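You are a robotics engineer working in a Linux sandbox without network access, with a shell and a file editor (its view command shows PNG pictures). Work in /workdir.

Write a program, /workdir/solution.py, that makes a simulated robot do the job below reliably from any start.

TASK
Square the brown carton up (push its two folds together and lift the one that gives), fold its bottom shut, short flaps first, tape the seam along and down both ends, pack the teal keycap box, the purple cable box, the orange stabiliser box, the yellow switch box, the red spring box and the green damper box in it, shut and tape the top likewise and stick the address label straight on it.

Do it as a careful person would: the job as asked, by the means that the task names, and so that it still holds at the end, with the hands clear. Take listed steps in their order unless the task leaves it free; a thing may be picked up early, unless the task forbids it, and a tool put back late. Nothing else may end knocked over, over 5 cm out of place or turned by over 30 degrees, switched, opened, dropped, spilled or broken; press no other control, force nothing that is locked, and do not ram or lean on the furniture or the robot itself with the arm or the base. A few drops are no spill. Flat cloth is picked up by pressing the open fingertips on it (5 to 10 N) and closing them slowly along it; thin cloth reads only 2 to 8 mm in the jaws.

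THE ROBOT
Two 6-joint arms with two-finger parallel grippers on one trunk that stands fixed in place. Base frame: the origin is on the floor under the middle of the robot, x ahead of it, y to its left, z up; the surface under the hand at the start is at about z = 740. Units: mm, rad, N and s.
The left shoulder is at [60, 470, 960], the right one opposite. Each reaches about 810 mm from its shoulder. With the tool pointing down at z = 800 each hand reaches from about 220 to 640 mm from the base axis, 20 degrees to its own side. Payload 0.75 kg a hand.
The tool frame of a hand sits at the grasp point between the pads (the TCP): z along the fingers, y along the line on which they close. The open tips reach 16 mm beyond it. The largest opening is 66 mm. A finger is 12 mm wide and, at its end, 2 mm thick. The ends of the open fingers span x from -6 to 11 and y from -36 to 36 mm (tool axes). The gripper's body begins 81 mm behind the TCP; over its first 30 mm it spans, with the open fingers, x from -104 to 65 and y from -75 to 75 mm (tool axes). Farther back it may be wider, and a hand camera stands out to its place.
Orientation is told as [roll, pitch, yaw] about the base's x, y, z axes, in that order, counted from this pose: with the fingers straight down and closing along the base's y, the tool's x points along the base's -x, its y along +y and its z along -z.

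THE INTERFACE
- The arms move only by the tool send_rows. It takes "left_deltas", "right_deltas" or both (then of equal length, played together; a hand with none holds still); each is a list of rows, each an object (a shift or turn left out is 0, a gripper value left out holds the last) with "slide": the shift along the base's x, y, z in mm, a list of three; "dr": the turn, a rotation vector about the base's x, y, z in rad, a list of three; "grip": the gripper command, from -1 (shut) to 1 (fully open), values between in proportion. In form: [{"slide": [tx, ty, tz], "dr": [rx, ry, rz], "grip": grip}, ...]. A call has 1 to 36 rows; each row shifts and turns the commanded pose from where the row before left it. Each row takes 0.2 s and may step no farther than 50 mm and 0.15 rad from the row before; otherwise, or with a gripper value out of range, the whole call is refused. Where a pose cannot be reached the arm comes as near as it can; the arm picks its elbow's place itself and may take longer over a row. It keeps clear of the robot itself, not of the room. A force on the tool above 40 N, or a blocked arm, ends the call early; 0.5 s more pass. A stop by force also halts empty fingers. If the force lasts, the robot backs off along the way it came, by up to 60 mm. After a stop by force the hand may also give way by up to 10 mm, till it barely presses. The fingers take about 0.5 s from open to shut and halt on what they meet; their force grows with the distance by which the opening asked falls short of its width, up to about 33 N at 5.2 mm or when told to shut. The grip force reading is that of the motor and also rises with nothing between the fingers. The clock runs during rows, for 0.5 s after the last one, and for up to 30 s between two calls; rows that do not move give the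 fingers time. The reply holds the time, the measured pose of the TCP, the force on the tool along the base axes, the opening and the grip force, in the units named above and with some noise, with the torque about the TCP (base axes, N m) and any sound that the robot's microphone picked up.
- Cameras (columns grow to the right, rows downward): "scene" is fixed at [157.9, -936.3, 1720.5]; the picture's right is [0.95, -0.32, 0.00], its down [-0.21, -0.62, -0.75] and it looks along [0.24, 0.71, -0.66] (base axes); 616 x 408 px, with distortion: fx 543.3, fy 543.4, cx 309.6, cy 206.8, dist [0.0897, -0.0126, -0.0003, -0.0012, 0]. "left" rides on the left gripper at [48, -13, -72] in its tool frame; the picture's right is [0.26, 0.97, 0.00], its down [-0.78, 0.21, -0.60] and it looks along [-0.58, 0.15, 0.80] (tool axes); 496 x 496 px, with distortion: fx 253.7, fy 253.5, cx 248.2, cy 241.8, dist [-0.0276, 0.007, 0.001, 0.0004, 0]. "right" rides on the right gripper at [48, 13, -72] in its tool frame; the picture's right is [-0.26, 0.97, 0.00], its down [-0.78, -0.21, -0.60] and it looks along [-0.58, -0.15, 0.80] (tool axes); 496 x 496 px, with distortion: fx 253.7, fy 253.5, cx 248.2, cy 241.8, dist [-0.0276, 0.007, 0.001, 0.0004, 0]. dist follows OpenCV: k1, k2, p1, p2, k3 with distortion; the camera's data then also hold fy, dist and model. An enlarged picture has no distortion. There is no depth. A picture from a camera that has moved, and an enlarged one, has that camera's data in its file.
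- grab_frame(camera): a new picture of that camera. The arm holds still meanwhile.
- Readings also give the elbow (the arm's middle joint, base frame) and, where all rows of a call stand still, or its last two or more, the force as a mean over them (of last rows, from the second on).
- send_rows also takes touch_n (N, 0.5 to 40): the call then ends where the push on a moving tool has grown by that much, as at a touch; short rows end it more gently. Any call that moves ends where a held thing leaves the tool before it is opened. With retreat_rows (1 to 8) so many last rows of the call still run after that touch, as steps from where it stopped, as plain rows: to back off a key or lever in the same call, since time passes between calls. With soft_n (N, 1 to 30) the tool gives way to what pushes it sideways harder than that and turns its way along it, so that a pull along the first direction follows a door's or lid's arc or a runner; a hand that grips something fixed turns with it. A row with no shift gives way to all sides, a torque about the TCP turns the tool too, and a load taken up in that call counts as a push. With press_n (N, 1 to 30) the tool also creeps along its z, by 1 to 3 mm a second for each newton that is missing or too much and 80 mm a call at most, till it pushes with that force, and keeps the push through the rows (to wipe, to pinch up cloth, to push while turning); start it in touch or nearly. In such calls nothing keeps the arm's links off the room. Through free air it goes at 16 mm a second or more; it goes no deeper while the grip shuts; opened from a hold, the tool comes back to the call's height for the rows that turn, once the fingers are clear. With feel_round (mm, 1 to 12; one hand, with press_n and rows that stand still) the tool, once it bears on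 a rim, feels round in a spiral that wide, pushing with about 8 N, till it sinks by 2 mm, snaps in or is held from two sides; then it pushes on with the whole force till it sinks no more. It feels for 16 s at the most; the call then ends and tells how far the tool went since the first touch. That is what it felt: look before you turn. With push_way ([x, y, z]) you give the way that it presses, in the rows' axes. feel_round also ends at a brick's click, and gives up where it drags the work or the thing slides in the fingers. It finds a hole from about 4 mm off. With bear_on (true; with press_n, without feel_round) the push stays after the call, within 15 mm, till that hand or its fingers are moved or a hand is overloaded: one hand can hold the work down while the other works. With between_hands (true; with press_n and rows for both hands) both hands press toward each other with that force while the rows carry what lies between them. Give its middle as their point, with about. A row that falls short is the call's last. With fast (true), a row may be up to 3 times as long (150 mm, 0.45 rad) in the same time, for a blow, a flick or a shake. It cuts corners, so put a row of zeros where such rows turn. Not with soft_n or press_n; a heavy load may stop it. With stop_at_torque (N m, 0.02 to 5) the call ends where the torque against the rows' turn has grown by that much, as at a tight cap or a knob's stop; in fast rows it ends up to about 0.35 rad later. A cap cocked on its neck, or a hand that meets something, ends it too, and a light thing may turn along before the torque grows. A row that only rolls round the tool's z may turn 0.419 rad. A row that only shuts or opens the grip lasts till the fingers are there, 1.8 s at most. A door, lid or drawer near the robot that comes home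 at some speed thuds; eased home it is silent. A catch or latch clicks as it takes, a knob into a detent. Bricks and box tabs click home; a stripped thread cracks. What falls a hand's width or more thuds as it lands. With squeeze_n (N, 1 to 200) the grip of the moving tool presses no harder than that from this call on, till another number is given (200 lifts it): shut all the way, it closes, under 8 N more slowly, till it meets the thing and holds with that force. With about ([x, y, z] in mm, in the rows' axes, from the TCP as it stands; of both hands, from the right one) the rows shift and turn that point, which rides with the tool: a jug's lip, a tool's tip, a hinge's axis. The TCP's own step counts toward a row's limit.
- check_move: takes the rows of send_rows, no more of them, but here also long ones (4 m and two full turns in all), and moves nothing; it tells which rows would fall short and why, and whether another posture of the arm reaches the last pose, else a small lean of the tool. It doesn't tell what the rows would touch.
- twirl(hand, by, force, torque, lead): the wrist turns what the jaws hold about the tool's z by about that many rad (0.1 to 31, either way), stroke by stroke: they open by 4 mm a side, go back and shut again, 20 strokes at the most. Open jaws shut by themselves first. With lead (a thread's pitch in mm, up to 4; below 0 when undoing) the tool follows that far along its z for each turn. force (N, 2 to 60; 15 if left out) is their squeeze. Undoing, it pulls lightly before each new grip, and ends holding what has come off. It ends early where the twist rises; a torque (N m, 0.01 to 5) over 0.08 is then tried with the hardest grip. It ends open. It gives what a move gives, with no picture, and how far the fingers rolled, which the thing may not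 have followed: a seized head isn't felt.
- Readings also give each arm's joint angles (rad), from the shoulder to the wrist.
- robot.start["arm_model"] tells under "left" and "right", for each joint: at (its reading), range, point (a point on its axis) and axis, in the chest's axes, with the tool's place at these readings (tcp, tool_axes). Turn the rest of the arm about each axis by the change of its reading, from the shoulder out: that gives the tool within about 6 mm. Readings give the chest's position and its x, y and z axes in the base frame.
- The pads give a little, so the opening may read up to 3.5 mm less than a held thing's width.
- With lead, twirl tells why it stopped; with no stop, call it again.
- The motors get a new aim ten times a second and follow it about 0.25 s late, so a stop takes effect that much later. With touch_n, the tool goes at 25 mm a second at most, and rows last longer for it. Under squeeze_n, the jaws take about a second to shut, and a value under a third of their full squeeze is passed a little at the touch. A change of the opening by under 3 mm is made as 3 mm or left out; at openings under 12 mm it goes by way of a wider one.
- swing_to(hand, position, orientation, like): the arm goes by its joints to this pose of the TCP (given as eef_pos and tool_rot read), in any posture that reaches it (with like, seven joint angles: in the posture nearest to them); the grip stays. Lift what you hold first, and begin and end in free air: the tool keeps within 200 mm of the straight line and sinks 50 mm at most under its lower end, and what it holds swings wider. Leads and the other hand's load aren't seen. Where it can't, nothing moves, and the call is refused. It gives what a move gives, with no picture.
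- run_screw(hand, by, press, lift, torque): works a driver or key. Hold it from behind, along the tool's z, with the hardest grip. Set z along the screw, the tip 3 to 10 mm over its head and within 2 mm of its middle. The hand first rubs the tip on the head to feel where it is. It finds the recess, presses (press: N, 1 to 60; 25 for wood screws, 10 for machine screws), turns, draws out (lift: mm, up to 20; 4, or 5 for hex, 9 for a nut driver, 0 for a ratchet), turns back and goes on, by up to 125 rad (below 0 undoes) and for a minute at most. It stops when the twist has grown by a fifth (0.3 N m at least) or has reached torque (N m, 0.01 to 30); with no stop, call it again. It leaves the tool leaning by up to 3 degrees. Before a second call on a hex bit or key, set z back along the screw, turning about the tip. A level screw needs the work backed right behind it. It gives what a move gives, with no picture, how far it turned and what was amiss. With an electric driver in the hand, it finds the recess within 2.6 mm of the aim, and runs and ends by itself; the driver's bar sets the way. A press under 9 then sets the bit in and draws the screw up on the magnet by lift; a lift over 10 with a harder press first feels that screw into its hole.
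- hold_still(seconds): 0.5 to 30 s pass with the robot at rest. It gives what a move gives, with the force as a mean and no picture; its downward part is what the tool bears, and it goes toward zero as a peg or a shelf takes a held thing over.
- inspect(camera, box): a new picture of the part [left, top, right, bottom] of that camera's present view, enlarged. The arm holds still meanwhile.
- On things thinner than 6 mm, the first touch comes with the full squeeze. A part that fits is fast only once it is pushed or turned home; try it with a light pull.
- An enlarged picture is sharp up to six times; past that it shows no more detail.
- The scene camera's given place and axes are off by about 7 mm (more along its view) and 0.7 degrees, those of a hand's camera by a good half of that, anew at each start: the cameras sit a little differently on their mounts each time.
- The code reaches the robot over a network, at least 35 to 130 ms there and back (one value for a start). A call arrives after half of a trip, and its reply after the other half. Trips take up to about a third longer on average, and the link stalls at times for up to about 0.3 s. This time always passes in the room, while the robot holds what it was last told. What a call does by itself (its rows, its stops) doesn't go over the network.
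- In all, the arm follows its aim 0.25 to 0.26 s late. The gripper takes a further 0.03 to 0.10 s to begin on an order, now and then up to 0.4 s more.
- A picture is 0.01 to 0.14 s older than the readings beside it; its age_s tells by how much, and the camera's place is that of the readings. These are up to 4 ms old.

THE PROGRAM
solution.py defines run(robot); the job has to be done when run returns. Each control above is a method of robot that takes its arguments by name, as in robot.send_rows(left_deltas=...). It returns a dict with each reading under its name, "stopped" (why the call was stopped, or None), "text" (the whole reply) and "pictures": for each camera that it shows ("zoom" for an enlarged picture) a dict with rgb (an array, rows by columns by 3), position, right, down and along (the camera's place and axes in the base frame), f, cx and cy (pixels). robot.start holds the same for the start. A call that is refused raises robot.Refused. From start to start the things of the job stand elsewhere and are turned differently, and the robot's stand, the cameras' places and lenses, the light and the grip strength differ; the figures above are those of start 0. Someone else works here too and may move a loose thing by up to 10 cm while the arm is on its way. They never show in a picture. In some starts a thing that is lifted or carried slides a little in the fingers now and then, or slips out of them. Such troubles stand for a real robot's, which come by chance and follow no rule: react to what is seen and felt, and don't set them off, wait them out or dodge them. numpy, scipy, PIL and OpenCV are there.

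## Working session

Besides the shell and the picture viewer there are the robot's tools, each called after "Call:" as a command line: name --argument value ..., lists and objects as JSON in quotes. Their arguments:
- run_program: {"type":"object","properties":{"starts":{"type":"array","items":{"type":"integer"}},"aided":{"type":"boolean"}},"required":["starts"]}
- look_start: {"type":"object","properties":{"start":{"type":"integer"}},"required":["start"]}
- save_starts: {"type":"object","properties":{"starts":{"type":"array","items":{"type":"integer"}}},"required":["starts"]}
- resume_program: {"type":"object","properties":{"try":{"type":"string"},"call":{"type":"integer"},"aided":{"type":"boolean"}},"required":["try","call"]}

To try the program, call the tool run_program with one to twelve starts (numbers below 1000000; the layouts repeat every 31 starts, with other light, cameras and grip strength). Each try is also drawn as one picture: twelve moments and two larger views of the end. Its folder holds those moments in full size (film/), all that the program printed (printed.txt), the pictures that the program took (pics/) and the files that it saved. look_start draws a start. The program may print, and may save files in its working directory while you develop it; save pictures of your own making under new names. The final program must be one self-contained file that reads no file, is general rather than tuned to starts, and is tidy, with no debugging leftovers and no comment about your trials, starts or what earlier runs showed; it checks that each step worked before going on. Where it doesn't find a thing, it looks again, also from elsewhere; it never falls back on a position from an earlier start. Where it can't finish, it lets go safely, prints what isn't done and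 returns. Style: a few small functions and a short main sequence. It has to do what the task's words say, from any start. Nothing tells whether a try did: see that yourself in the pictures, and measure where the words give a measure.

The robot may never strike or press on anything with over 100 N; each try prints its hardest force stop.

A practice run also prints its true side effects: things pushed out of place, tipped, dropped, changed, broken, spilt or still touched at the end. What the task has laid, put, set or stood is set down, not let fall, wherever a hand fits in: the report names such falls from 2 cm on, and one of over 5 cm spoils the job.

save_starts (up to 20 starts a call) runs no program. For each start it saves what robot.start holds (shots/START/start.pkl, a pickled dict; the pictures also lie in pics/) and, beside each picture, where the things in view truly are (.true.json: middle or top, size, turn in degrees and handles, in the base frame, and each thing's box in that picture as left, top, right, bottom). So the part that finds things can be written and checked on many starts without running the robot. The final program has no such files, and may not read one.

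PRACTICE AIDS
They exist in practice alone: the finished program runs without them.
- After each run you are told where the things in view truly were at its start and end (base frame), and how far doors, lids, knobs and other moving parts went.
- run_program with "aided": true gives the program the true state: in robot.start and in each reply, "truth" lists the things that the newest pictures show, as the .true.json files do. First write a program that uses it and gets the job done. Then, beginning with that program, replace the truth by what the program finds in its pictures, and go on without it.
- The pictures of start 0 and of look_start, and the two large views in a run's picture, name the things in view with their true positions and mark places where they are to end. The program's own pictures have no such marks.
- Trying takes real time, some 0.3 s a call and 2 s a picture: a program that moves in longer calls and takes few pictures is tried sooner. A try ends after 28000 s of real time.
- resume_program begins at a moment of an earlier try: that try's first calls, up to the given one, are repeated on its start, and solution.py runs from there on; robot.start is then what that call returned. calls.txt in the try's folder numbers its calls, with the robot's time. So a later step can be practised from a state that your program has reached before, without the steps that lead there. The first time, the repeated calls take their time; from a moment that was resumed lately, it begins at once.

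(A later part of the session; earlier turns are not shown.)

View /workdir/tmp/m.png

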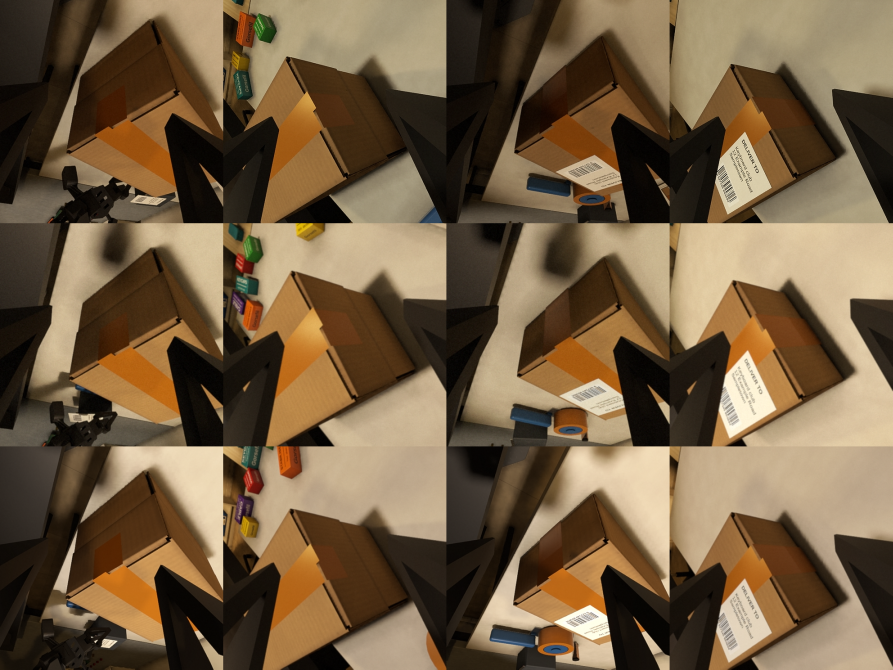

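```bash
cd /workdir; cat src/a_core.py
```

```text
import re
from contextlib import suppress
from itertools import chain, combinations, product
from typing import NamedTuple

import cv2
import numpy as np
from scipy.spatial.transform import Rotation

TABLE = 740.0
UP = np.array([0.0, 0.0, 1.0])
TIP = np.array([2.5, 0.0, 16.0])          # middle of the shut fingertips, tool axes
LIMITS = np.array([[-3.05, 3.05], [-1.81, 1.22], [0.04, 3.10], [-3.05, 3.05], [-1.83, 2.19], [-3.05, 3.05]])
LEEWAY = np.array([0, 0, 0, 0, 0, 0.17])          # a hand that falls this short in its roll still does its work
STIFFNESS = np.array([157.0, 280, 400, 76, 170, 40]) * 1000          # N mm a radian
LIMP = np.array([0, 3.0, 1.85, 8.3, 4.6, 0]) / 1e6                   # radians of sag for each N mm of the arm's weight
UPPER_ARM, FOREARM, HAND = np.array([59.55, 0.0, 300.0]), 300.0, 199.8
SHELF = ((255, 785), (130, 850))          # how far ahead and how high the robot's own frame reaches
HULL = np.array([[2, y, z] for y in (-38, 0, 38) for z in (16, -35)] + [[x, y, -95] for x in (-30, 30) for y in (-80, 80)]
                + [[x, y, z] for x in (-104, 0, 65) for y in (-35, 35) for z in (-81, -140)], float)     # outline of a hand


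class Failed(Exception):
    """A step that did not work."""


class Short(Failed):
    """An arm that could not follow its rows."""


# ---------------------------------------------------------------- geometry

def vec(*values):
    return np.array(values, float)


def unit(v):
    return np.asarray(v, float) / np.linalg.norm(v)


def turn(v):
    return cv2.Rodrigues(np.asarray(v, float).reshape(3, 1))[0]


def turn_of(R):
    return Rotation.from_matrix(R).as_rotvec()


def about(axis, degrees):
    return turn(unit(axis) * np.radians(degrees))


def rot_y(a):
    c, s = np.cos(a), np.sin(a)
    return np.array([[c, 0, s], [0, 1, 0], [-s, 0, c]])


def rot_z(a):
    c, s = np.cos(a), np.sin(a)
    return np.array([[c, -s, 0], [s, c, 0], [0, 0, 1]])


def frame(R=np.eye(3), p=(0, 0, 0)):
    T = np.eye(4)
    T[:3, :3], T[:3, 3] = R, p
    return T


def inverse(T):
    return frame(T[:3, :3].T, -T[:3, :3].T @ T[:3, 3])


def apply(T, points):
    return np.asarray(points, float) @ T[:3, :3].T + T[:3, 3]


def shifted(T, v):
    return frame(T[:3, :3], T[:3, 3] + v)


def backed(T, distance):
    """The pose of a tool drawn back along its fingers."""
    return shifted(T, -distance * T[:3, 2])


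def nudge(v):
    """The frame that six numbers stand for: a turn and a shift."""
    return frame(turn(v[:3]), v[3:6])


def level(x, y, z, yaw):
    return frame(rot_z(np.radians(yaw)), [x, y, z])


def heading(v):
    return np.degrees(np.arctan2(v[1], v[0]))


def blend(A, B, t):
    return frame(turn(t * turn_of(B[:3, :3] @ A[:3, :3].T)) @ A[:3, :3], A[:3, 3] + t * (B[:3, 3] - A[:3, 3]))


def pointing(azimuth, dip, roll=0.0):
    """Tool axes: fingers toward azimuth, dip degrees below level; at roll 0 they close level, camera underneath."""
    return rot_z(np.radians(azimuth)) @ rot_y(np.radians(90 + dip)) @ rot_z(np.radians(roll))


def tip_at(point, R, offset=TIP):
    return frame(R, np.asarray(point, float) - R @ offset)


def resample(knots, shares):
    """States at these shares of the way along a list of states."""
    return np.array([np.interp(shares, np.linspace(0, 1, len(knots)), column) for column in np.array(knots).T]).T


def camera_frame(picture):
    R = np.array([picture["right"], picture["down"], picture["along"]]).T
    return frame(Rotation.from_matrix(R).as_matrix(), picture["position"])


# ---------------------------------------------------------------- the arms

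class Arm:
    """One arm: its kinematics, how they err, and where it was last told to be."""

    def __init__(self, side, reading):
        self.side, self.sign = side, -1 if side == "left" else 1
        self.shoulder = vec(60, -470 * self.sign, 960)
        self.offsets, self.base, self.mount = np.zeros(6), np.eye(4), np.eye(4)          # errors of the joints, the foot and the camera
        self.lag, self.white = np.zeros(6), None
        self.carry()
        self.read(reading)
        self.eye = inverse(self.told) @ camera_frame(reading["pictures"][side])
        self.anchor()

    def carry(self, name=None, hold=np.eye(4), points=np.zeros((0, 3)), weight=0.0, centre=TIP, point=TIP):
        """Note what the hand holds and the tool's pose on it; on the thing: its outline, its centre and where it pushes."""
        self.holds, self.hold, self.weight = name, hold, weight
        self.load, self.centre, self.point = (apply(inverse(hold), p) for p in (points, centre, point))

    def read(self, reading):
        self.q = np.array(reading[self.side + "_joint angles"])[[0, 1, 3, 4, 5, 6]]
        R = Rotation.from_euler("xyz", reading[self.side + "_tool_rot"]).as_matrix() @ np.diag([-1.0, 1, -1])
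        self.told = frame(R, reading[self.side + "_eef_pos"])
        self.force = np.array(reading[self.side + "_contact_force"])
        self.gap = reading[self.side + "_finger_gap"]

    def anchor(self):
        """Take the present place as the one that was asked for; only right while nothing is pressed on."""
        self.goal, self.push, self.rise = self.q.copy(), np.zeros(3), 0
        self.sent = self.q + self.give(self.q, self.push)[0]
        self.aim = self.forward(self.sent + self.lag)

    def chain(self, q):
        """The joints' axes, a point on each, and the tool's pose."""
        waist = rot_z(self.sign * q[0])
        upper = waist @ rot_y(q[1])
        fore = upper @ rot_y(q[2]) @ rot_z(self.sign * q[3])
        hand = fore @ rot_y(q[4]) @ rot_z(self.sign * q[5])
        elbow = self.shoulder + upper @ UPPER_ARM
        wrist = elbow + FOREARM * fore[:, 2]
        axes = np.array([self.sign * UP, waist[:, 1], waist[:, 1], self.sign * fore[:, 2], fore[:, 1], self.sign * hand[:, 2]])
        return axes, np.array([self.shoulder, self.shoulder, elbow, wrist, wrist, wrist]), frame(hand, wrist + HAND * hand[:, 2])

    def forward(self, q):
        return self.chain(q)[2]

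    def torques(self, q, push):
        """What the joints must give to bear the arm itself, and to bear its load and push with this force."""
        axes, pivots, T = self.chain(q)
        places = np.array([pivots[2], pivots[3], T[:3, 3], apply(T, self.centre), apply(T, self.point)])
        forces = np.r_[np.outer([8.2, 9.5, 4.4, self.weight], UP), [push]]
        each = np.einsum("jk,ijk->ij", axes, np.cross(places[:, None] - pivots, forces[:, None]))
        each[0, 2:] = 0
        return each[:3].sum(axis=0), each[3:].sum(axis=0)

    def solutions(self, T):
        """Joint angles for a pose, with the wrist bent either way."""
        d = T[:3, 3] - HAND * T[:3, 2] - self.shoulder
        upper, crank = np.linalg.norm(UPPER_ARM), np.arctan2(UPPER_ARM[0], UPPER_ARM[2])
        c = (d @ d - upper ** 2 - FOREARM ** 2) / (2 * upper * FOREARM)
        if abs(c) > 0.995:
            return []
        bend, waist = np.arccos(c), np.arctan2(d[1], d[0])
        lean = np.arctan2(np.hypot(d[0], d[1]), d[2]) - np.arctan2(FOREARM * np.sin(bend), upper + FOREARM * c)
        M = (rot_z(waist) @ rot_y(lean + bend)).T @ T[:3, :3]
        return [vec(self.sign * waist, lean - crank, bend + crank, self.sign * np.arctan2(f * M[1, 2], f * M[0, 2]),
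                    f * np.arccos(np.clip(M[2, 2], -1, 1)), self.sign * np.arctan2(f * M[2, 1], -f * M[2, 0]))
                for f in (1, -1)]

    def true(self, q=None):
        return self.base @ self.forward((self.q if q is None else q) + self.offsets)

    def postures(self, T, near=None):
        """Readings at which the tool truly is at T: all there are, or only the one that follows on near."""
        found = [q - self.offsets for q in self.solutions(inverse(self.base) @ T)]
        if near is not None and found:
            for q in found:
                q[[3, 5]] += 2 * np.pi * np.round((near - q)[[3, 5]] / (2 * np.pi))
            found = [min(found, key=lambda q: np.abs(q - near).sum())]
        return [q for q in found if (q > LIMITS[:, 0] - LEEWAY).all() and (q < LIMITS[:, 1] + LEEWAY).all()]

    def stretch(self, T):
        """How far the wrist is from the shoulder in this pose."""
        return np.linalg.norm(backed(T, HAND)[:3, 3] - self.shoulder)

    def eased(self, T):
        """The pose, leaning a little toward the shoulder if the arm would else be too short for it."""
        pivot, wrist = apply(T, self.point), backed(T, HAND)[:3, 3]
        axis = np.cross(wrist - pivot, unit(self.shoulder - wrist))
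        lean = np.clip((self.stretch(T) - 593) / np.linalg.norm(axis), 0, 0.3)
        return frame(turn(lean * unit(axis)), pivot) @ shifted(T, -pivot)

    def outline(self, q):
        """Points on the hand, on what it holds and round the forearm."""
        _, pivots, T = self.chain(q + self.offsets)
        forearm = np.linspace(pivots[3], pivots[2], 4)[:, None] + 35 * np.r_[np.eye(3), -np.eye(3)]
        return apply(self.base, np.r_[apply(T, np.r_[HULL, self.load]), forearm.reshape(-1, 3)])

    def give(self, q, push):
        """How far the soft joints yield to weight and push, and how far each trails its command by friction."""
        own, other = self.torques(q, push)
        return LIMP * own + other / STIFFNESS, vec(2.6, 8.5 + 0.0015 * abs(own[1] + other[1]), 5.5, 3, 5, 1.6) / 1000

    def row(self, state):
        """The row that brings the joints to state[:6] and the push to state[6:], with their trailing made up for."""
        self.goal, self.push = state[:6], state[6:]
        extra, limit = self.give(self.goal, self.push)
        q = self.goal + extra
        self.lag = np.clip(self.lag + 10 * (q - self.sent), -limit, limit)
        aim, last = shifted(self.forward(np.clip(q + self.lag, *LIMITS.T)), self.rise * UP), self.aim
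        slide, dr = aim[:3, 3] - last[:3, 3], turn_of(aim[:3, :3] @ last[:3, :3].T)
        slide, dr = slide * min(1, 49 / max(np.linalg.norm(slide), 1e-9)), dr * min(1, 0.148 / max(np.linalg.norm(dr), 1e-9))
        self.sent, self.aim = q, frame(turn(dr) @ last[:3, :3], last[:3, 3] + slide)
        return {"slide": slide.tolist(), "dr": dr.tolist()}

    def line(self, poses, step=20.0, start=None):
        """States along straight lines through the poses, one for each row. A pose may come as (pose, push)."""
        state = np.r_[self.goal, self.push] if start is None else start
        q, pushed, path = state[:6], state[6:], []
        last = self.true(q)
        for pose in poses:
            T, push = (pose[0], np.asarray(pose[1], float)) if isinstance(pose, tuple) else (pose, np.zeros(3))
            n = int(max(np.linalg.norm(T[:3, 3] - last[:3, 3]) / step, np.linalg.norm(push - pushed) / step,
                        np.linalg.norm(turn_of(T[:3, :3] @ last[:3, :3].T)) / min(0.11, step / 150))) + 1
            for t in np.arange(1, n + 1) / n:
                found = self.postures(self.eased(blend(last, T, t)), q)
                if not found:
                    raise Failed(f"the {self.side} arm cannot reach {np.round(T[:3, 3])}")
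                q = found[0]
                path.append(np.r_[q, pushed + t * (push - pushed)])
            last, pushed = T, push
        return path

    def best(self, *ways):
        """Of several ways through poses, the one that suits the arm best: its number and the posture to begin it in."""
        options = []
        ways = [[pose[0] if isinstance(pose, tuple) else pose for pose in poses] for poses in ways]
        for number, poses in enumerate(ways):
            for q in self.postures(self.eased(poses[0])):
                try:
                    path = np.array([q] + [state[:6] for state in self.line(poses, 25, np.r_[q, 0, 0, 0])])
                except Failed:
                    continue
                slack = np.minimum(path - LIMITS[:, 0], LIMITS[:, 1] - path).min()
                cost = 6 * np.abs(np.diff(path, axis=0)).max() + 8 * max(0, 0.25 - slack) + 0.1 * np.abs(q - self.goal).sum()
                options.append((cost + 0.3 * number / len(ways), number, q))
        if not options:
            raise Failed(f"the {self.side} arm cannot reach {np.round(ways[0][-1][:3, 3])}")
        return min(options, key=lambda option: option[0])[1:]

    def sweep(self, *postures):
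        """States on the way through postures, each joint turning evenly."""
        path, knots = [], [self.goal]
        for b in postures:
            a = knots[-1]
            if a[4] * b[4] < 0:          # the other joints wait while the wrist passes through straight
                straight = a + a[4] / (a[4] - b[4]) * (b - a)
                knots += [np.r_[straight[:4], np.clip(q[4], -0.3, 0.3), straight[5]] for q in (a, b)]
            knots.append(b)
        for a, b in zip(knots, knots[1:]):
            poses = [self.forward(q) for q in np.linspace(a, b, 9)]
            pace = max(max(np.linalg.norm(A[:3, 3] - B[:3, 3]) / 36, np.linalg.norm(turn_of(A[:3, :3] @ B[:3, :3].T)) / 0.12)
                       for A, B in zip(poses, poses[1:]))
            n = int(max(8 * pace, np.abs(b - a).max() / 0.14)) + 1
            path += [np.r_[q, 0, 0, 0] for q in np.linspace(a, b, n + 1)[1:]]
        return path


class Rig:
    """The robot with its two arms."""

    def __init__(self, robot):
        self.robot = robot
        self.left, self.right = Arm("left", robot.start), Arm("right", robot.start)
        self.arms = (self.left, self.right)
        self.reply, self.obstacles, self.sounds = robot.start, {}, ""

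    def send(self, rows, **options):
        self.reply = self.robot.send_rows(**{arm.side + "_deltas": r for arm, r in rows.items()}, **options)
        for arm in self.arms:
            arm.read(self.reply)
        self.sounds += " ".join(line for line in self.reply["text"].splitlines() if line.startswith("heard"))
        if self.reply["stopped"]:
            for arm in rows:
                arm.anchor()
                arm.aim = arm.told
            raise Failed(self.reply["stopped"].split(";")[0])

    def play(self, paths, grips=None, free=False):
        """Play joint paths together, the shorter one slowed down. An arm that meets the trunk goes on a little higher."""
        n = max(map(len, paths.values()))
        times = np.r_[np.arange(1, n), n - 0.4, n - 0.1, n] / n          # easing off keeps the soft joints from overshooting
        paths = {arm: resample([np.r_[arm.goal, arm.push], *path], times) for arm, path in paths.items()}
        done = 0
        while done < len(times):
            before = {arm: (arm.sent, arm.lag, arm.aim) for arm in paths}
            rows = {arm: [arm.row(state) for state in path[done:done + 36]] for arm, path in paths.items()}
            for arm, grip in (grips or {}).items():
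                rows[arm][0]["grip"] = grip
            self.send(rows)
            short = re.search(r"(left|right) hand out of reach.*?row (\d+)", self.reply["text"])
            for arm in paths if short else ():
                arm.sent, arm.lag, arm.aim = before[arm]
                for state in paths[arm][done:done + int(short[2]) - (arm.side == short[1])]:
                    arm.row(state)
                arm.rise += 5 * (arm.side == short[1])
            if short and max(arm.rise for arm in paths) > 30 * ("robot's body" in self.reply["text"]):
                for arm in paths:
                    arm.anchor()
                raise Short(f"the {short[1]} arm falls short")
            done += int(short[2]) - 1 if short else 36
        if free:
            for arm in paths:
                arm.anchor()

    def together(self, ways, step=15.0, free=False):
        """Move the arms through their poses in step with each other."""
        paths = {arm: [np.r_[arm.goal, arm.push]] for arm in ways}
        for poses in zip(*ways.values()):
            parts = {arm: [paths[arm][-1]] + arm.line([pose], step, paths[arm][-1]) for arm, pose in zip(ways, poses)}
            shares = np.linspace(0, 1, max(map(len, parts.values())))[1:]
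            for arm, part in parts.items():
                paths[arm].extend(resample(part, shares))
        self.play({arm: path[1:] for arm, path in paths.items()}, free=free)

    def go(self, arm, *poses, step=15.0, free=False):
        self.together({arm: poses}, step, free)

    def clearance(self, arm, q):
        """How far the arm in this posture keeps from the table, the things on it, the trunk and the other arm."""
        points, other = arm.outline(q), self.arms[arm is self.left]
        gaps = [points[:, 2].min() - TABLE, *[np.maximum(points[:, 0] - x, points[:, 2] - z).min() for x, z in SHELF],
                np.linalg.norm(points[:, None] - other.outline(other.goal), axis=2).min() - 45]
        return min(gaps + [(np.abs(apply(inverse(T), points)) - half).max(axis=1).min() for T, half in self.things()])

    def things(self, but=None):
        """The blocks that everything on the table takes up."""
        return [bulk for name, blocks in self.obstacles.items() if name != but for bulk in blocks]

    def way(self, arm, q):
        """A path to the posture q that keeps clear of everything, if need be by way of raised postures."""
        a = arm.goal

        def raised(p, share, waist=None):
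            return np.r_[p[0] if waist is None else waist, p[1:3] + share * (vec(-0.45, 1.85) - p[1:3]), p[3:]]

        def hoisted(p, share):
            return (arm.postures(shifted(arm.true(p), 330 * share * UP), p) or [p])[0]

        detours = [()] + [[lift(p, share) for p in vias] for share in (0.25, 0.5, 1.0) for lift in (raised, hoisted)
                          for vias in (((a + q) / 2,), (q,), (a,), (a, q))]
        detours.append((raised(a, 1), raised(a, 1, 0.2), raised(q, 1, 0.2), raised(q, 1)))
        ends, best = [self.clearance(arm, p) for p in (a, q)], (-np.inf, None)
        for vias in detours:
            path = arm.sweep(*vias, q)
            spare = min(self.clearance(arm, state[:6]) - min(35, ends[0] - 4 + 4 * i, ends[1] - 4 + 4 * (len(path) - i - 1))
                        for i, state in enumerate(path))
            best = max(best, (spare, path), key=lambda option: option[0])
            if spare >= 0:
                break
        if best[0] < -25:
            raise Failed(f"the {arm.side} arm finds no clear way")
        return best[1]

    def travel(self, arm, *ways, grip=None):
        """Go through free air to the beginning of the best of these ways, and tell which that is."""
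        number, q = arm.best(*ways)
        for _ in range(3):
            with suppress(Short):
                self.play({arm: self.way(arm, q)}, None if grip is None else {arm: grip}, free=True)
            if np.abs(arm.q - q).max() < 0.35:
                return number
        raise Failed(f"the {arm.side} arm did not get to its place")

    def settle(self, arm, T):
        """Take up what is left of the way to T, in free air."""
        arm.anchor()
        self.go(arm, T, free=True)

    def grip(self, arm, value, squeeze=200):
        self.send({arm: [{"grip": value}]}, squeeze_n=squeeze)
        return arm.gap
```

```bash
cd /workdir; cat src/b_see.py src/c_things.py
```

```text
from a_core import *


# ---------------------------------------------------------------- pictures

class View:
    """A picture of a hand's camera, the place of that camera and the colours as they would be in white light."""

    def __init__(self, picture, arm):
        self.rgb, self.arm, self.q, self.told = picture["rgb"].astype(np.float32), arm, arm.q, camera_frame(picture)
        self.focal, self.middle = vec(picture["f"], picture.get("fy", picture["f"])), vec(picture["cx"], picture["cy"])
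        self.dist = np.array(picture.get("dist", np.zeros(5)), float)
        light = self.rgb[::4, ::4].reshape(-1, 3) + 1
        light = light[light.min(axis=1) >= np.percentile(light.min(axis=1), 75)]
        self.white = np.median(light, axis=0)
        self.balance()
        self.place()

    def balance(self):
        white = self.white if self.arm.white is None else self.arm.white
        self.hsv = cv2.cvtColor((self.rgb * (white[1] / self.white[1] / white)).astype(np.float32), cv2.COLOR_RGB2HSV)
        self.dark = (self.hsv[..., 2] < 0.12) | ((self.hsv[..., 2] < 0.36) & (self.hsv[..., 1] < 0.3))

    def place(self):
        """Correct the camera's told place by what is known of the arm's errors."""
        self.pose = self.arm.true(self.q) @ inverse(self.arm.forward(self.q)) @ self.told @ self.arm.mount
        return self.pose

    def project(self, points):
        x = apply(inverse(self.pose), points)
        u = x[..., :2] / np.maximum(x[..., 2:], 1)
        k1, k2, p1, p2, _ = self.dist
        a, b, r2 = *np.clip(np.moveaxis(u, -1, 0), -2, 2), np.minimum((u ** 2).sum(axis=-1), 3)
        bent = np.stack([2 * p1 * a * b + p2 * (r2 + 2 * a * a), p1 * (r2 + 2 * b * b) + 2 * p2 * a * b], axis=-1)
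        return (u * (1 + k1 * r2 + k2 * r2 ** 2)[..., None] + bent) * self.focal + self.middle

    def rays(self, pixels):
        """Unit directions in the camera's own axes."""
        u = cv2.undistortPoints(((np.asarray(pixels, float) - self.middle) / self.focal).reshape(-1, 1, 2), np.eye(3), self.dist)
        rays = np.c_[u.reshape(-1, 2), np.ones(len(u))]
        return rays / np.linalg.norm(rays, axis=1, keepdims=True)

    def mask(self, colour):
        hue, width, low, high, least = COLOURS[colour]
        h, s, v = np.moveaxis(self.hsv, -1, 0)
        return ((np.abs((h - hue + 180) % 360 - 180) <= width) & (s >= low) & (s <= high) & (v > least)).astype(np.float32)


COLOURS = {"teal": (176, 28, 0.26, 1, 0.13), "purple": (270, 30, 0.3, 1, 0.13), "orange": (22, 6, 0.62, 1, 0.2),          # hue, its width,
           "yellow": (48, 9, 0.6, 1, 0.2), "red": (3, 11, 0.5, 1, 0.15), "green": (111, 28, 0.35, 1, 0.13),          # saturation from and to,
           "card": (31, 7, 0.33, 0.8, 0.12), "blue": (213, 16, 0.35, 1, 0.13), "white": (0, 180, 0, 0.22, 0.5),          # least brightness
           "cool": (205, 150, 0, 1, 0)}


def sample(image, pixels):
    """Values of an image at these pixels; not a number outside it."""
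    flat = np.clip(pixels, -9, 9999).reshape(-1, 2).astype(np.float32)
    padded = np.resize(flat, (len(flat) // 1024 + 1, 1024, 2))
    values = cv2.remap(image.astype(np.float32, copy=False), padded, None, cv2.INTER_LINEAR, borderValue=(np.nan,) * 3)
    return values.reshape(-1, *image.shape[2:])[:len(flat)].reshape(pixels.shape[:-1] + image.shape[2:])


def solve(residuals, x, scale, prior, origin=0):
    """One robust Gauss-Newton step. prior tells how far each number is expected to lie from origin."""
    r = residuals(x)
    weight = 1 / (1 + (r / scale) ** 2) / scale
    J = np.array([(residuals(x + step) - r) * 100 * weight for step in np.diag(prior) / 100]).T
    return x - prior * np.linalg.solve(J.T @ J + np.eye(len(x)), J.T @ (r * weight) + (x - origin) / prior)


def matches(views):
    """Features that two views share: the numbers of the views and the two rays."""
    found, rows, sift = [], [], cv2.SIFT_create(1200, contrastThreshold=0.02, enable_precise_upscale=True)
    for view in views:
        grey = cv2.cvtColor(np.sqrt(view.rgb * 255), cv2.COLOR_RGB2GRAY).astype(np.uint8)
        points, marks = sift.detectAndCompute(grey, 1 - cv2.dilate(view.dark.astype(np.uint8) & (cv2.blur(grey, (9, 9)) < 110), np.ones((7, 7))))
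        found.append(None if len(points) < 9 else (view.rays([p.pt for p in points]), np.sqrt(marks / marks.sum(axis=1, keepdims=True))))
    for i, j in combinations([k for k, f in enumerate(found) if f], 2):
        unlike = 1 - found[i][1] @ found[j][1].T
        best, (first, second) = unlike.argmin(axis=1), np.partition(unlike, 1, axis=1)[:, :2].T
        good = (first < 0.6 * second) & (unlike.argmin(axis=0)[best] == np.arange(len(best)))
        rows.append(np.c_[np.tile([i, j], (good.sum(), 1)), found[i][0][good], found[j][0][best[good]]])
    rows = np.concatenate(rows)
    return rows[:, 0].astype(int), rows[:, 1].astype(int), rows[:, 2:5], rows[:, 5:]


def calibrate(arms, views):
    """Find the errors of both arms and their cameras that make rays to shared features meet. Tells how many then do."""
    i, j, first, second = matches(views)

    def misses(x):
        for arm, part in zip(arms, x.reshape(2, 3, 6)):
            arm.offsets, arm.mount = part[0], nudge(part[1])
            arm.base = frame(p=arm.shoulder) @ nudge(part[2]) @ frame(p=-arm.shoulder)
        poses = np.array([view.place() for view in views])
        a, b = np.einsum("nij,nj->ni", poses[i, :3, :3], first), np.einsum("nij,nj->ni", poses[j, :3, :3], second)
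        across_a, across_b = (np.cross(poses[j, :3, 3] - poses[i, :3, 3], ray) for ray in (a, b))
        return views[0].focal[0] * (across_a * b).sum(axis=1) / np.sqrt((across_a ** 2 + across_b ** 2).sum(axis=1) + 1)

    prior = np.tile([0.01, 0.01, 0.015, 0.04, 0.04, 0.04, 0.005, 0.005, 0.005, 3, 3, 8, 0.002, 0.002, 0.001, 5, 5, 3], 2)
    x = np.zeros(36)
    for scale in (40, 20, 10, 5, 3, 2, 1.2, 0.8, 0.8, 0.8):
        x = solve(misses, x, scale, prior)
    return (np.abs(misses(x)) < 0.7).sum()


# ---------------------------------------------------------------- shapes: lists of blocks, each a frame and its half sizes

EDGES = np.array([np.roll([0, a, b], k) for k in range(3) for a in (-1, 1) for b in (-1, 1)], float)          # their middles


def block(T, low, high):
    return T @ frame(p=(vec(*low) + high) / 2), np.abs(vec(*high) - low) / 2


def disc(T, radius, low, high):
    a, b = radius * np.cos(np.pi / 20), radius * np.sin(np.pi / 20)
    return [block(T @ level(0, 0, 0, yaw), (-a, -b, low), (a, b, high)) for yaw in range(0, 180, 18)]


def placed(T, blocks):
    return [(T @ F, half) for F, half in blocks]


def corners(blocks):
    return np.concatenate([apply(T, half * list(product((-1, 1), repeat=3))) for T, half in blocks])


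def stacked(blocks):
    return np.array([T for T, _ in blocks]), np.array([half for _, half in blocks])


def local(blocks, points):
    """The points in the axes of each block."""
    frames, _ = stacked(blocks)
    return (points - frames[:, None, :3, 3]) @ frames[:, :3, :3]


def on_blocks(blocks, which, where):
    frames, halves = stacked(blocks)
    return np.einsum("nij,nj->ni", frames[which, :3, :3], halves[which] * where) + frames[which, :3, 3]


def distance(blocks, points):
    """How far each point lies outside the shape."""
    beyond = np.abs(local(blocks, points)) - stacked(blocks)[1][:, None]
    return (np.linalg.norm(np.maximum(beyond, 0), axis=2) + np.minimum(beyond.max(axis=2), 0)).min(axis=0)


def meets(blocks, eye, points):
    """How far along the rays from eye through the points they first meet the shape, in lengths of that way."""
    origin, halves = local(blocks, eye[None]), stacked(blocks)[1][:, None]
    way = local(blocks, points) - origin + 1e-9
    enter, leave = ((-halves * np.sign(way) - origin) / way).max(axis=2), ((halves * np.sign(way) - origin) / way).min(axis=2)
    return np.where((enter < leave) & (leave > 0), enter, np.inf).min(axis=0)


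def outline(blocks, view):
    """Points on the shape's outline in a view: their blocks, their places on these, and the way outward for one pixel."""
    eye, rows = view.pose[:3, 3], []
    for number, (T, half) in enumerate(blocks):
        facing = (EDGES * apply(inverse(T), eye) > half).sum(axis=1)
        for middle in EDGES[facing == 1]:
            along = (middle == 0) * 1.0
            n = min(40, int(half @ along * view.focal[0] / np.linalg.norm(apply(T, middle * half) - eye) / 2.5))
            rows += [np.r_[number, middle + t * along, T[:3, :3] @ along, T[:3, :3] @ middle] for t in (2 * np.arange(n) + 1) / max(n, 1) - 1]
    rows = np.reshape(rows, (-1, 10))
    which, where = rows[:, 0].astype(int), rows[:, 1:4]
    points = on_blocks(blocks, which, where)
    depth, out = (points - eye) @ view.pose[:3, 2], np.cross(points - eye, rows[:, 4:7])
    out *= (np.sign((out * rows[:, 7:]).sum(axis=1)) / np.linalg.norm(out, axis=1) * depth / view.focal[0])[:, None]
    keep = (depth > 40) & np.isinf(meets(blocks, eye, points + 1.2 * out)) & np.isinf(meets(blocks, eye, points + 4 * out))
    keep &= np.isfinite(sample(view.dark, view.project(points)))
    return which[keep], where[keep], out[keep]


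def borders(view, mask, points, out, reach, on_dark):
    """Where the border of a colour lies near these points: pixels, outward normals, which were found and which are in plain view."""
    pixels = view.project(points)
    normals = view.project(points + out) - pixels
    normals /= np.linalg.norm(normals, axis=1, keepdims=True) + 1e-9
    steps = np.arange(-reach - 2.5, reach + 2.6, 0.5)
    lines = pixels[:, None] + steps[:, None] * normals[:, None]
    rgb, inside, dark = sample(view.rgb, lines), sample(mask, lines), sample(view.dark, lines) * (not on_dark)
    contrast = np.linalg.norm(rgb[:, 6:-4] - rgb[:, 4:-6], axis=2)
    score = np.nan_to_num(np.sqrt(contrast) * (contrast > 7) * inside[:, :-10] * (1 - 0.8 * inside[:, 10:]) * (1 - dark[:, 10:]))
    best, rows = np.clip((score / (1 + (steps[5:-5] / reach) ** 2)).argmax(axis=1), 1, score.shape[1] - 2), np.arange(len(score))
    before, peak, after = (contrast[rows, best + k] for k in (-1, 0, 1))
    shift = steps[5 + best] + np.clip(np.nan_to_num((before - after) / np.minimum(before - 2 * peak + after, -1e-6)), -2, 2) / 4
    return pixels + shift[:, None] * normals, normals, score[rows, best] > 1, dark[:, len(steps) // 2 + np.array([-5, 5])].max(axis=1) < 0.5


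def fit(shape, colour, views, x, prior, reaches=(10, 6, 3, 2)):
    """Fit the outline of shape(x) to a colour in the views. Gives x, the share of the outline that agrees, and its length."""
    masks = [cv2.morphologyEx(view.mask(colour), cv2.MORPH_CLOSE, np.ones((3, 3))) for view in views]
    origin = x = np.asarray(x, float)
    for reach in reaches:
        blocks, seen, plain = shape(x), [], 0
        for view, mask in zip(views, masks):
            which, where, out = outline(blocks, view)
            if len(which):
                pixels, normals, found, clear = borders(view, mask, on_blocks(blocks, which, where), out, reach, colour in ("white", "cool"))
                seen.append((view, which[found], where[found], pixels[found], normals[found]))
                plain += (clear | found).sum()

        def misses(x):
            blocks = shape(x)
            return np.concatenate([[]] + [((view.project(on_blocks(blocks, which, where)) - pixels) * normals).sum(axis=1)
                                          for view, which, where, pixels, normals in seen])

        for _ in range(3):
            x = solve(misses, x, max(1.2, reach / 2), np.asarray(prior, float), origin)
    agree = (np.abs(misses(x)) < 1.3).sum()
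    return x, agree / max(plain, 1), agree


def seek(blocks, colour, views, reach, turning):
    """The level shift and turn, of up to reach mm and turning degrees, that best lays the shape's outline on a colour."""
    middle, step = stacked(blocks)[0][:, :3, 3].mean(axis=0), max(reach / 10, 4)
    shifts = np.array([[x, y, 0] for x in np.arange(-reach, reach + 1, step) for y in np.arange(-reach, reach + 1, step)])
    yaws = np.linspace(-turning, turning, 2 * int(turning / 7) + 1)
    score = np.zeros((len(yaws), len(shifts)))
    for view in views:
        which, where, out = (a[::3] for a in outline(blocks, view))
        if len(which):
            mask = cv2.GaussianBlur(view.mask(colour) + 0.4 * view.dark, (0, 0), 2)
            for side in (-1, 1):
                points = on_blocks(blocks, which, where) - middle + side * step * out / np.linalg.norm(out, axis=1, keepdims=True)
                for k, yaw in enumerate(yaws):
                    values = sample(mask, view.project(apply(level(*middle, yaw), points) + shifts[:, None]))
                    score[k] -= side * np.nan_to_num(values, nan=0.4).sum(axis=1)
    k, n = np.unravel_index(score.argmax(), score.shape)
    return level(*(middle + shifts[n]), yaws[k]) @ frame(p=-middle)


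# ---------------------------------------------------------------- the table from above

CELL = 4.0
PLAN = np.stack(np.meshgrid(np.arange(160, 861, CELL), np.arange(-760, 761, CELL), indexing="ij"), axis=-1)


def cells(z):
    return np.dstack([PLAN, np.full(PLAN.shape[:2], z)])


def around(point, radius):
    return np.linalg.norm(PLAN - point[:2], axis=2) < radius


def plan(views, colour, z):
    """For each cell of the plan, the share of the views that show this colour there at height z. Dark may be a finger."""
    shown, seen = np.zeros(PLAN.shape[:2]), np.full(PLAN.shape[:2], 0.3)
    for view in views:
        pixels, way = view.project(cells(z)), view.pose[:3, 3] - cells(z)
        weight = np.nan_to_num(1 - 0.8 * sample(view.dark, pixels)) * np.maximum(way[..., 2] / np.linalg.norm(way, axis=2), 0) ** 2
        shown, seen = shown + weight * np.nan_to_num(sample(view.mask(colour), pixels)), seen + weight
    return (shown / seen).astype(np.float32)


def footprint(blocks, yaw):
    """A patch of cells round a shape that is turned by yaw: how far each lies outside it, seen from above."""
    n = int(max(np.linalg.norm(T[:2, 3]) + np.hypot(*half[:2]) for T, half in blocks) / CELL) + 6
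    patch = np.stack(np.meshgrid(*[np.arange(-n, n + 1) * CELL] * 2, 0, indexing="ij"), axis=-1).reshape(-1, 3)
    return distance([(T, half + 999 * UP) for T, half in placed(level(0, 0, 0, yaw), blocks)], patch).reshape(2 * n + 1, -1)


def best_place(image, blocks, allowed, yaws):
    """Where on a plan a shape is filled best and its surroundings least: x, y and yaw."""
    found = []
    for yaw in yaws:
        beyond = footprint(blocks, yaw)
        inner, ring = beyond < 0, (beyond > 3) & (beyond < 16)
        score = cv2.filter2D(image, -1, inner / inner.sum() - 1.5 * ring / ring.sum(), borderType=cv2.BORDER_CONSTANT) + 3 * allowed
        found.append((score.max(), *PLAN.reshape(-1, 2)[score.argmax()], yaw))
    return max(found)[1:]


def table_top(views):
    """The cells of the plan that the white table covers."""
    white = ((plan(views, "white", TABLE) > 0.45) & (PLAN[..., 0] < 660)).astype(np.uint8)
    _, labels, sizes, _ = cv2.connectedComponentsWithStats(cv2.morphologyEx(white, cv2.MORPH_OPEN, np.ones((3, 3))))
    pieces = np.isin(labels, 1 + np.flatnonzero(sizes[1:, 4] > 600))
    return cv2.fillConvexPoly(np.zeros_like(white), cv2.convexHull(cv2.findNonZero(pieces.astype(np.uint8))), 1) > 0
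from b_see import *


# ---------------------------------------------------------------- the things of the job

HERE = np.eye(4)
BOXES = ("teal", "purple", "orange", "yellow", "red", "green")
ROLL, ROLLER = frame(p=(36.5, 8.5, 0)), frame(p=(141.5, -50.5, 0))          # on the tape gun, which points along x from its handle
HANDLE = [block(HERE, (-153, -28, -11), (-21.5, -6, 11)), block(HERE, (-153, -23, -16), (-21.5, -11, 16))]
THINGS = {name: (name, [(HERE, vec(45 if n < 3 else 27.5, 22.5, 18))], 18, 24) for n, name in enumerate(BOXES)}          # colour, shape,
THINGS["gun"] = ("blue", HANDLE + disc(ROLL, 37, 27, 29), 29, 48)                                # height of its middle and of its colour
THINGS["label"] = ("white", [(HERE, vec(57, 38, 0.2))], 75, 75)
THINGS["flat carton"] = ("card", [(HERE, vec(195, 126, 4))], 8, 10)
BULK = {"gun": [block(HERE, (-153, -30, -29), (-21, -4, 17)), block(HERE, (-21, -63, -29), (154, 63, 32))],
        "label": [block(HERE, (-57, -60, -75), (84, 60, 1))]}
LOADS = {"gun": (4.4, (20, 0, 0), ROLLER[:3, 3]), **dict.fromkeys(BOXES, (1.0, (0, 0, 0), (0, 0, 0)))}          # weight, its centre, where it pushes
RIGHT, FAR, LEFT, NEAR = range(4)          # the carton's walls
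LONG, SHORT = [RIGHT, LEFT], [FAR, NEAR]


def bulk(name):
    """The blocks that a thing takes up."""
    return BULK.get(name, THINGS[name][1])


def locate(name, views, allowed, base=TABLE, last=None):
    """The pose of a thing that lies level within the allowed cells or near its last pose, or None if the views do not show it."""
    colour, blocks, middle, top = THINGS[name]
    x, y, yaw = best_place(plan(views, colour, base + top), blocks, allowed, range(0, 360, 6))
    guesses = [(x, y, yaw + more) for more in ((0, 60, 120) if name in BOXES else (0,))]
    if last is not None:
        guesses.append((*last[:2, 3], heading(last[:3, 0])))
    fits = [fit(lambda p: placed(level(*p), blocks), colour, views, [x, y, base + middle, yaw], [10, 10, 3, 12], (14, 8, 4, 2))
            for x, y, yaw in guesses]
    p, share, length = max(fits, key=lambda found: found[1] * found[2])
    if name == "gun":
        p[2] = base + middle
    else:
        ahead = 0 if last is None else guesses[-1][2]
        p[3] = (p[3] - ahead + 90) % 180 - 90 + ahead
    return level(*p) if share > 0.42 and length > 25 else None


class Carton(NamedTuple):
    """A state of the carton. Its x runs along the seam, its y across, its z to the end that is worked on."""
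    place: np.ndarray          # x, y, z and yaw
    tilt: float = 90.0
    skew: float = 2.2          # the angle between two walls
    flaps: np.ndarray = np.zeros(4)
    under: float = 0.0         # the angle of the flaps at the other end

    def pose(self):
        return level(*self.place) @ frame(about([1, 0, 0], self.tilt))

    def moved(self, T, **changes):
        return self._replace(place=vec(*T[:3, 3], heading(T[:3, 0])), **changes)

    def folded(self, sides, angle):
        return self._replace(flaps=np.where(np.isin(range(4), sides), angle, self.flaps))

    def stands_at(self, T, mm, degrees):
        return np.linalg.norm(self.place[:2] - T[:2, 3]) < mm and abs(heading(T[:3, :3].T @ self.pose()[:3, 0])) < degrees

    def blocks(self):
        blocks = []
        for side in range(4):
            W, (width, height) = wall(self.pose(), side, self.skew), ((115, 48), (80, 44))[side % 2]
            blocks += [block(W, (-width, -3, -height), (width, 0, height)),
                       block(flap(W, side, self.flaps[side]), (2 - width, -3, 0), (width - 2, 0, 80)),
                       block(flap(W @ frame(rot_y(np.pi)), side, self.under), (2 - width, -3, 0), (width - 2, 0, 80))]
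        return blocks

    def bulk(self):
        points = apply(inverse(self.pose()), corners(self.blocks()))
        return block(self.pose(), points.min(axis=0), points.max(axis=0))

    def match(self, views):
        """Fit it to the views. Gives the share of its outline that agrees, and the fitted carton."""
        def state(x):
            return self._replace(place=x[:4], skew=x[4], flaps=x[5:])

        skew = 0.01 if self.skew < 5 else 15 if self.tilt else 1.5 if self.under else 3.5
        flaps = np.where((self.flaps > 88) | (self.tilt > 0), 0.01, [12, 2, 12, 2])
        x, share, length = fit(lambda x: state(x).blocks(), "card", views, np.r_[self.place, self.skew, self.flaps],
                               np.r_[20, 20, 1.5, 10, skew, flaps], (20, 12, 7, 4, 2))
        return share * (length > 40), state(x)


def wall(B, side, skew=90.0):
    """The middle of the inner face of a wall: x along it, y inward, z toward its flap."""
    across = 160 * rot_z(np.radians(skew))[:, 0]
    corners = [vec(-115, -80, 0), vec(115, -80, 0), vec(115, -80, 0) + across, vec(-115, -80, 0) + across]
    a, b = corners[side], corners[(side + 1) % 4]
    return B @ level(*(a + b) / 2, heading(b - a))


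def flap(W, side, angle):
    """The hinge of a wall's flap that is folded inward by angle: z runs out along the flap."""
    return W @ frame(about([1, 0, 0], -angle), (0, 0, (48, 44)[side % 2]))


def bent_label(T, droop):
    """The label as it hangs from the fingers that hold its near end."""
    return [block(T, (-57, -38, -0.2), (-19, 38, 0.2)), block(T @ frame(rot_y(np.radians(droop)), (-19, 0, 0)), (0, -38, -0.2), (76, 38, 0.2))]
```

```bash
cd /workdir; cat src/d_ways.py
```

```text
from c_things import *


# ---------------------------------------------------------------- ways for the hands: lists of poses, some with a push

LEANS = sorted(product(range(-48, 49, 12), range(-32, 33, 8)), key=lambda lean: lean[0] ** 2 + 2 * lean[1] ** 2)          # pitch and sideways
SLOTS = {"teal": (63, 28, 0, 0, 30), "purple": (63, -28, 0, 0, 30), "orange": (-14, 0, 0, 90, 0),          # x, y, height and yaw in the
         "yellow": (58, 28, 36, 0, 14), "red": (58, -28, 36, 0, 14), "green": (0, 0, 36, 90, 0)}          # carton; grasp off the middle
GUN_GRASP = frame(pointing(0, 41, 180), (-45, -17, -1))
LABEL_GRASP = tip_at((-38, -10, 0), pointing(40, 0, 90))
PEELING = frame(rot_y(np.radians(30)), (-25, 0, 0)) @ frame(p=(25, 0, 0)) @ LABEL_GRASP          # the label's end gets bent upward


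def looks(arm, point, distance):
    """Poses from which the hand's camera sees a point, a little above the middle of its picture."""
    bearing = heading(point - arm.shoulder)
    return [frame(R @ about([1, 0, 0], -12), point - distance * R[:, 2]) @ inverse(arm.eye)
            for steep, swing in ((52, 0), (52, -25), (65, 0), (52, 25), (40, 0), (80, 0))
            for R in (pointing(bearing + swing * arm.sign, steep, roll) for roll in (-90, 90))]


def box_grasps(pitch, side, off=0):
    """Tool poses on a box, from either end, the camera toward its longer part."""
    return [frame(about(UP, yaw) @ about([1, 0, 0], side)) @ frame(pointing(0, 90 - pitch, 180), (-off, 0, 13 + abs(side) / 10)) for yaw in (0, 180)]


def clear_of(name, T, distance):
    """The pose of a hand on its way to the grasp T, or from it."""
    return shifted(T, distance * UP) if name == "gun" else backed(T, distance)


def lowering(spot):
    """The ways of a thing down on a spot, either way round."""
    return [[shifted(spot @ level(0, 0, 0, yaw), lift * UP) for lift in (85, 22, 0)] for yaw in (0, 180)]


def dragging(arm, start, end):
    """Press on the flat carton and slide it from one pose of its middle to another."""
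    spot = blend(start, end, 0.5)[:3, :3].T @ [0, -105 * arm.sign, 0] + 3 * UP
    R = pointing(heading(apply(start, spot) - arm.shoulder), 65)
    tips = [tip_at(apply(blend(start, end, t), spot), R) for t in np.linspace(0, 1, 6)]
    return [shifted(tips[0], 50 * UP), shifted(tips[0], 8 * UP), *[(T, -9 * UP) for T in tips], tips[-1], shifted(tips[-1], 50 * UP)]


def at_fold(F, dip, slide=0, push=0, lift=0):
    """The left fingertips against the fold that stays on the table. F lies under the middle of the lowest wall."""
    return F @ tip_at((slide - 117, 0, 1 + lift), pointing(0, dip, -90)), F[:3, :3] @ [push, 0, -4 * (push > 0) * (lift == 0)]


def rising_fold(skew, slide, push):
    """The place of the fold that gives, and a push from it toward the other fold."""
    fold = vec(115 + 160 * np.cos(np.radians(skew)), 0, 3 + 160 * np.sin(np.radians(skew)))
    return fold + [slide, 0, 0], push * unit(vec(-115, 0, 3) - fold)


def lifting(F, skew, slide=0, push=0, lift=0):
    """The shut right fingertips against the fold that gives."""
    fold, force = rising_fold(skew, slide + 3, push)
    return F @ tip_at(fold + (lift - 5) * UP, pointing(180, np.interp(skew, [12, 70], [72, 52]), 90)), F[:3, :3] @ force


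def cradling(F, skew, dip, slide=0, push=0, lift=0, down=0):
    """The right hand, 50 mm open, round the fold that has risen."""
    (fold, force), (t, d) = rising_fold(skew, slide + 3, push), np.radians([skew, dip])
    upper = fold + [-50 * (np.sin(d) + np.cos(d) / np.tan(max(t, d))), 0, 3 + lift]
    return F @ tip_at(upper, pointing(180, dip, 90), TIP + [0, 25, 0]), F[:3, :3] @ force - down * UP


def pinching(arm, B):
    """Fingers round the flap of the left wall, leaning toward the hand's own end of it."""
    return B @ frame(pointing(90 + 90 * arm.sign, 56), (35 * arm.sign, 81.5, 113))


def on_flap(B, side, angle, point, R, push=0):
    """The fingertips at a point of a flap (along it, inward, out from its hinge), turned by R in the axes of its wall."""
    W = wall(B, side)
    hinge = flap(W, side, angle)
    return tip_at(apply(hinge, point), W[:3, :3] @ R), push * hinge[:3, 1]


def tucking(arm, B, roll):
    """Fold the short flap at the hand's own end deep into the carton, so that it springs back to level only."""
    def at(angle, off=6, push=1.0):
        radius, dip = (np.interp(angle, [0, 45, 90, 152], values) for values in ([62, 55, 44, 34], [28, 32, 52, 82]))
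        return on_flap(B, FAR if arm.sign > 0 else NEAR, angle, (0, -off, radius), pointing(90, dip, roll), push * 270 / radius)

    way = [at(0, 35, 0), at(0, 10, 0), *[at(angle) for angle in (10, 25, 45, 60, 75, 90, 110, 130, 152)]]
    return way, [at(angle, 10, 0) for angle in (125, 100, 75)] + [shifted(at(75)[0], 80 * UP)]


def holding_down(B):
    """Fold the far flap with the side of the right fingers and press it on the boxes under it; as many poses as in tucking."""
    def at(angle, off=8, push=0, down=0):
        radius, along, dip = (np.interp(angle, [0, 45, 98], values) for values in ([62, 55, 50], [0, -10, -30], [58, 62, 74]))
        T, force = on_flap(B, FAR, angle, (along, -off, radius), pointing(0, dip, 180), push)
        return T, force - down * UP

    way = [at(0, 35), at(0, 12), *[at(angle, 8, 4.5) for angle in (15, 30, 45, 60, 75, 90)], *[at(98, 3, 0, 16)] * 3]
    return [shifted(way[0][0], 50 * UP)] + way


def spreading(arm, B):
    """Bend the long flap on the hand's own side outward."""
    def at(angle, inward=4, radius=55, push=0):
        R = pointing(90, np.interp(-angle, [0, 90], [55, 75]), 90 * arm.sign)
        return on_flap(B, RIGHT if arm.sign > 0 else LEFT, angle, (0, inward, radius), R, push)

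    way = [at(0, 35, 120), at(0, 35), at(0, 8), *[at(angle, push=-4.5) for angle in range(-20, -101, -20)]]
    return way, [at(-75, 8), at(-55, 15), shifted(at(-55, 15)[0], 70 * UP)]


def closing(arm, carton):
    """Fold the long flap on the hand's own side down on the short ones."""
    def at(angle, off=7, push=0):
        R = pointing(90, np.interp(angle, [-30, 30, 90], [18, 25, 30]))
        return on_flap(carton.pose(), side, angle, (0, -off, 58), R, push)

    side = RIGHT if arm.sign > 0 else LEFT
    start = carton.flaps[side]
    first = at(start, 25)[0]
    way = [backed(first, 45), first, *[at(angle, 7, 4.5) for angle in np.linspace(start + 8, 78, 8)], at(90, 5, 6)]
    return way, [at(65, 12), at(40, 25), backed(at(40, 25)[0], 50)]


def clamping(arm, start, end, over):
    """Clamp the carton between the open hands and carry it from start to end, turning it over on the way if asked to."""
    def at(axis, dip, half_turns=0.0, off=0, push=13, down=0):
        T = axis @ frame(rot_y(np.pi * half_turns)) @ tip_at((0, -arm.sign * (83 + off), 0), pointing(90 * arm.sign, dip, 180))
        return T, arm.sign * push * axis[:3, 1] - down * UP

    first, last, high = shifted(start, (15 - 30 * over) * UP), shifted(end, 15 * UP), level(420, 0, TABLE + 185, -8)
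    dip, way = 14 - 28 * over, [at(shifted(first, 18 * UP), 12)]
    if over:
        way += [at(blend(first, high, 0.7), 4), *[at(high, 0, t) for t in np.linspace(0, 1, 13)], at(blend(last, high, 0.6), -4, 1)]
    way = [at(shifted(first, 50 * UP), 14, 0, 45, 0), at(first, 14, 0, 14, 0), at(first, 14), *way, at(shifted(last, 18 * UP), dip, over)]
    return way, [at(last, dip, over, down=1), at(last, dip, over, 14, 0), at(shifted(last, 60 * UP), dip, over, 45, 0)]


def stowing(arm, B, name):
    """The ways of a box into its slot, from either end of it; where the arm would be too short, the box leans toward it."""
    def at(short, aside, lift, end):
        box = B @ level(x - short, y + aside, height - 25 + lift, yaw + end)
        lean = np.clip((arm.stretch(box @ arm.hold) - 578) / 210, 0, 0.3)
        return frame(turn(lean * unit(np.cross(UP, arm.shoulder - box[:3, 3]))) @ box[:3, :3], box[:3, 3])

    x, y, height, yaw, off = SLOTS[name]
    short = 8 if x > 60 else 0
    steps = ((short, max(0, 25 - y), 160 - height), (short, 0, 105 - height), (short, 0, 12), (0, 0, 0))
    return [[at(*step, end) for step in steps] for end in ((0,) if off else (0, 180))]


def rolling(B, x, z, lean):
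    """The pose of the tape gun with its roller at this place over the seam and its handle leaning toward the near end."""
    return B @ frame(rot_z(-np.pi / 2) @ about([1, 0, 0], lean) @ rot_y(np.pi / 2), (x, 0, z)) @ inverse(ROLLER)


def straddling(B):
    """The open left fingers press both long flaps down at the near end, and later leave to the side."""
    way = [(B @ tip_at((-70, y, z), pointing(0, 45, 180)), -down * UP)
           for y, z, down in ((0, 130, 0), (0, 75, 2), (0, 53, 8), (0, 53, 14), (0, 75, 0), (80, 85, 0), (150, 120, 0))]
    return way[:4], way[4:]


def steadying(B):
    """The shut left fingers press on the shut carton beside the seam, and later leave."""
    way = [(B @ tip_at((-10, y, z), pointing(-75, 40)), -down * UP) for y, z, down in ((150, 130, 0), (65, 70, 0), (62, 51, 3), (62, 51, 18))]
    return way, way[2::-1]


def laying(B, rise, lift=0):
    """The pose of the held end of the label, when its free end lies on the right half of the top and rises by this angle."""
    return B @ frame(rot_y(np.radians(rise)), (79, -38, 52 + lift)) @ frame(rot_y(np.radians(31 - rise)), (-76, 0, 0)) @ frame(p=(19, 0, 0))


def dabbing(B, x, y):
    """The shut left fingers press on the top."""
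    return [(B @ tip_at((x, y, z), pointing(-100, 62, -90)), -down * UP) for z, down in ((68, 0), (54, 8), (54, 8), (68, 0))]
```

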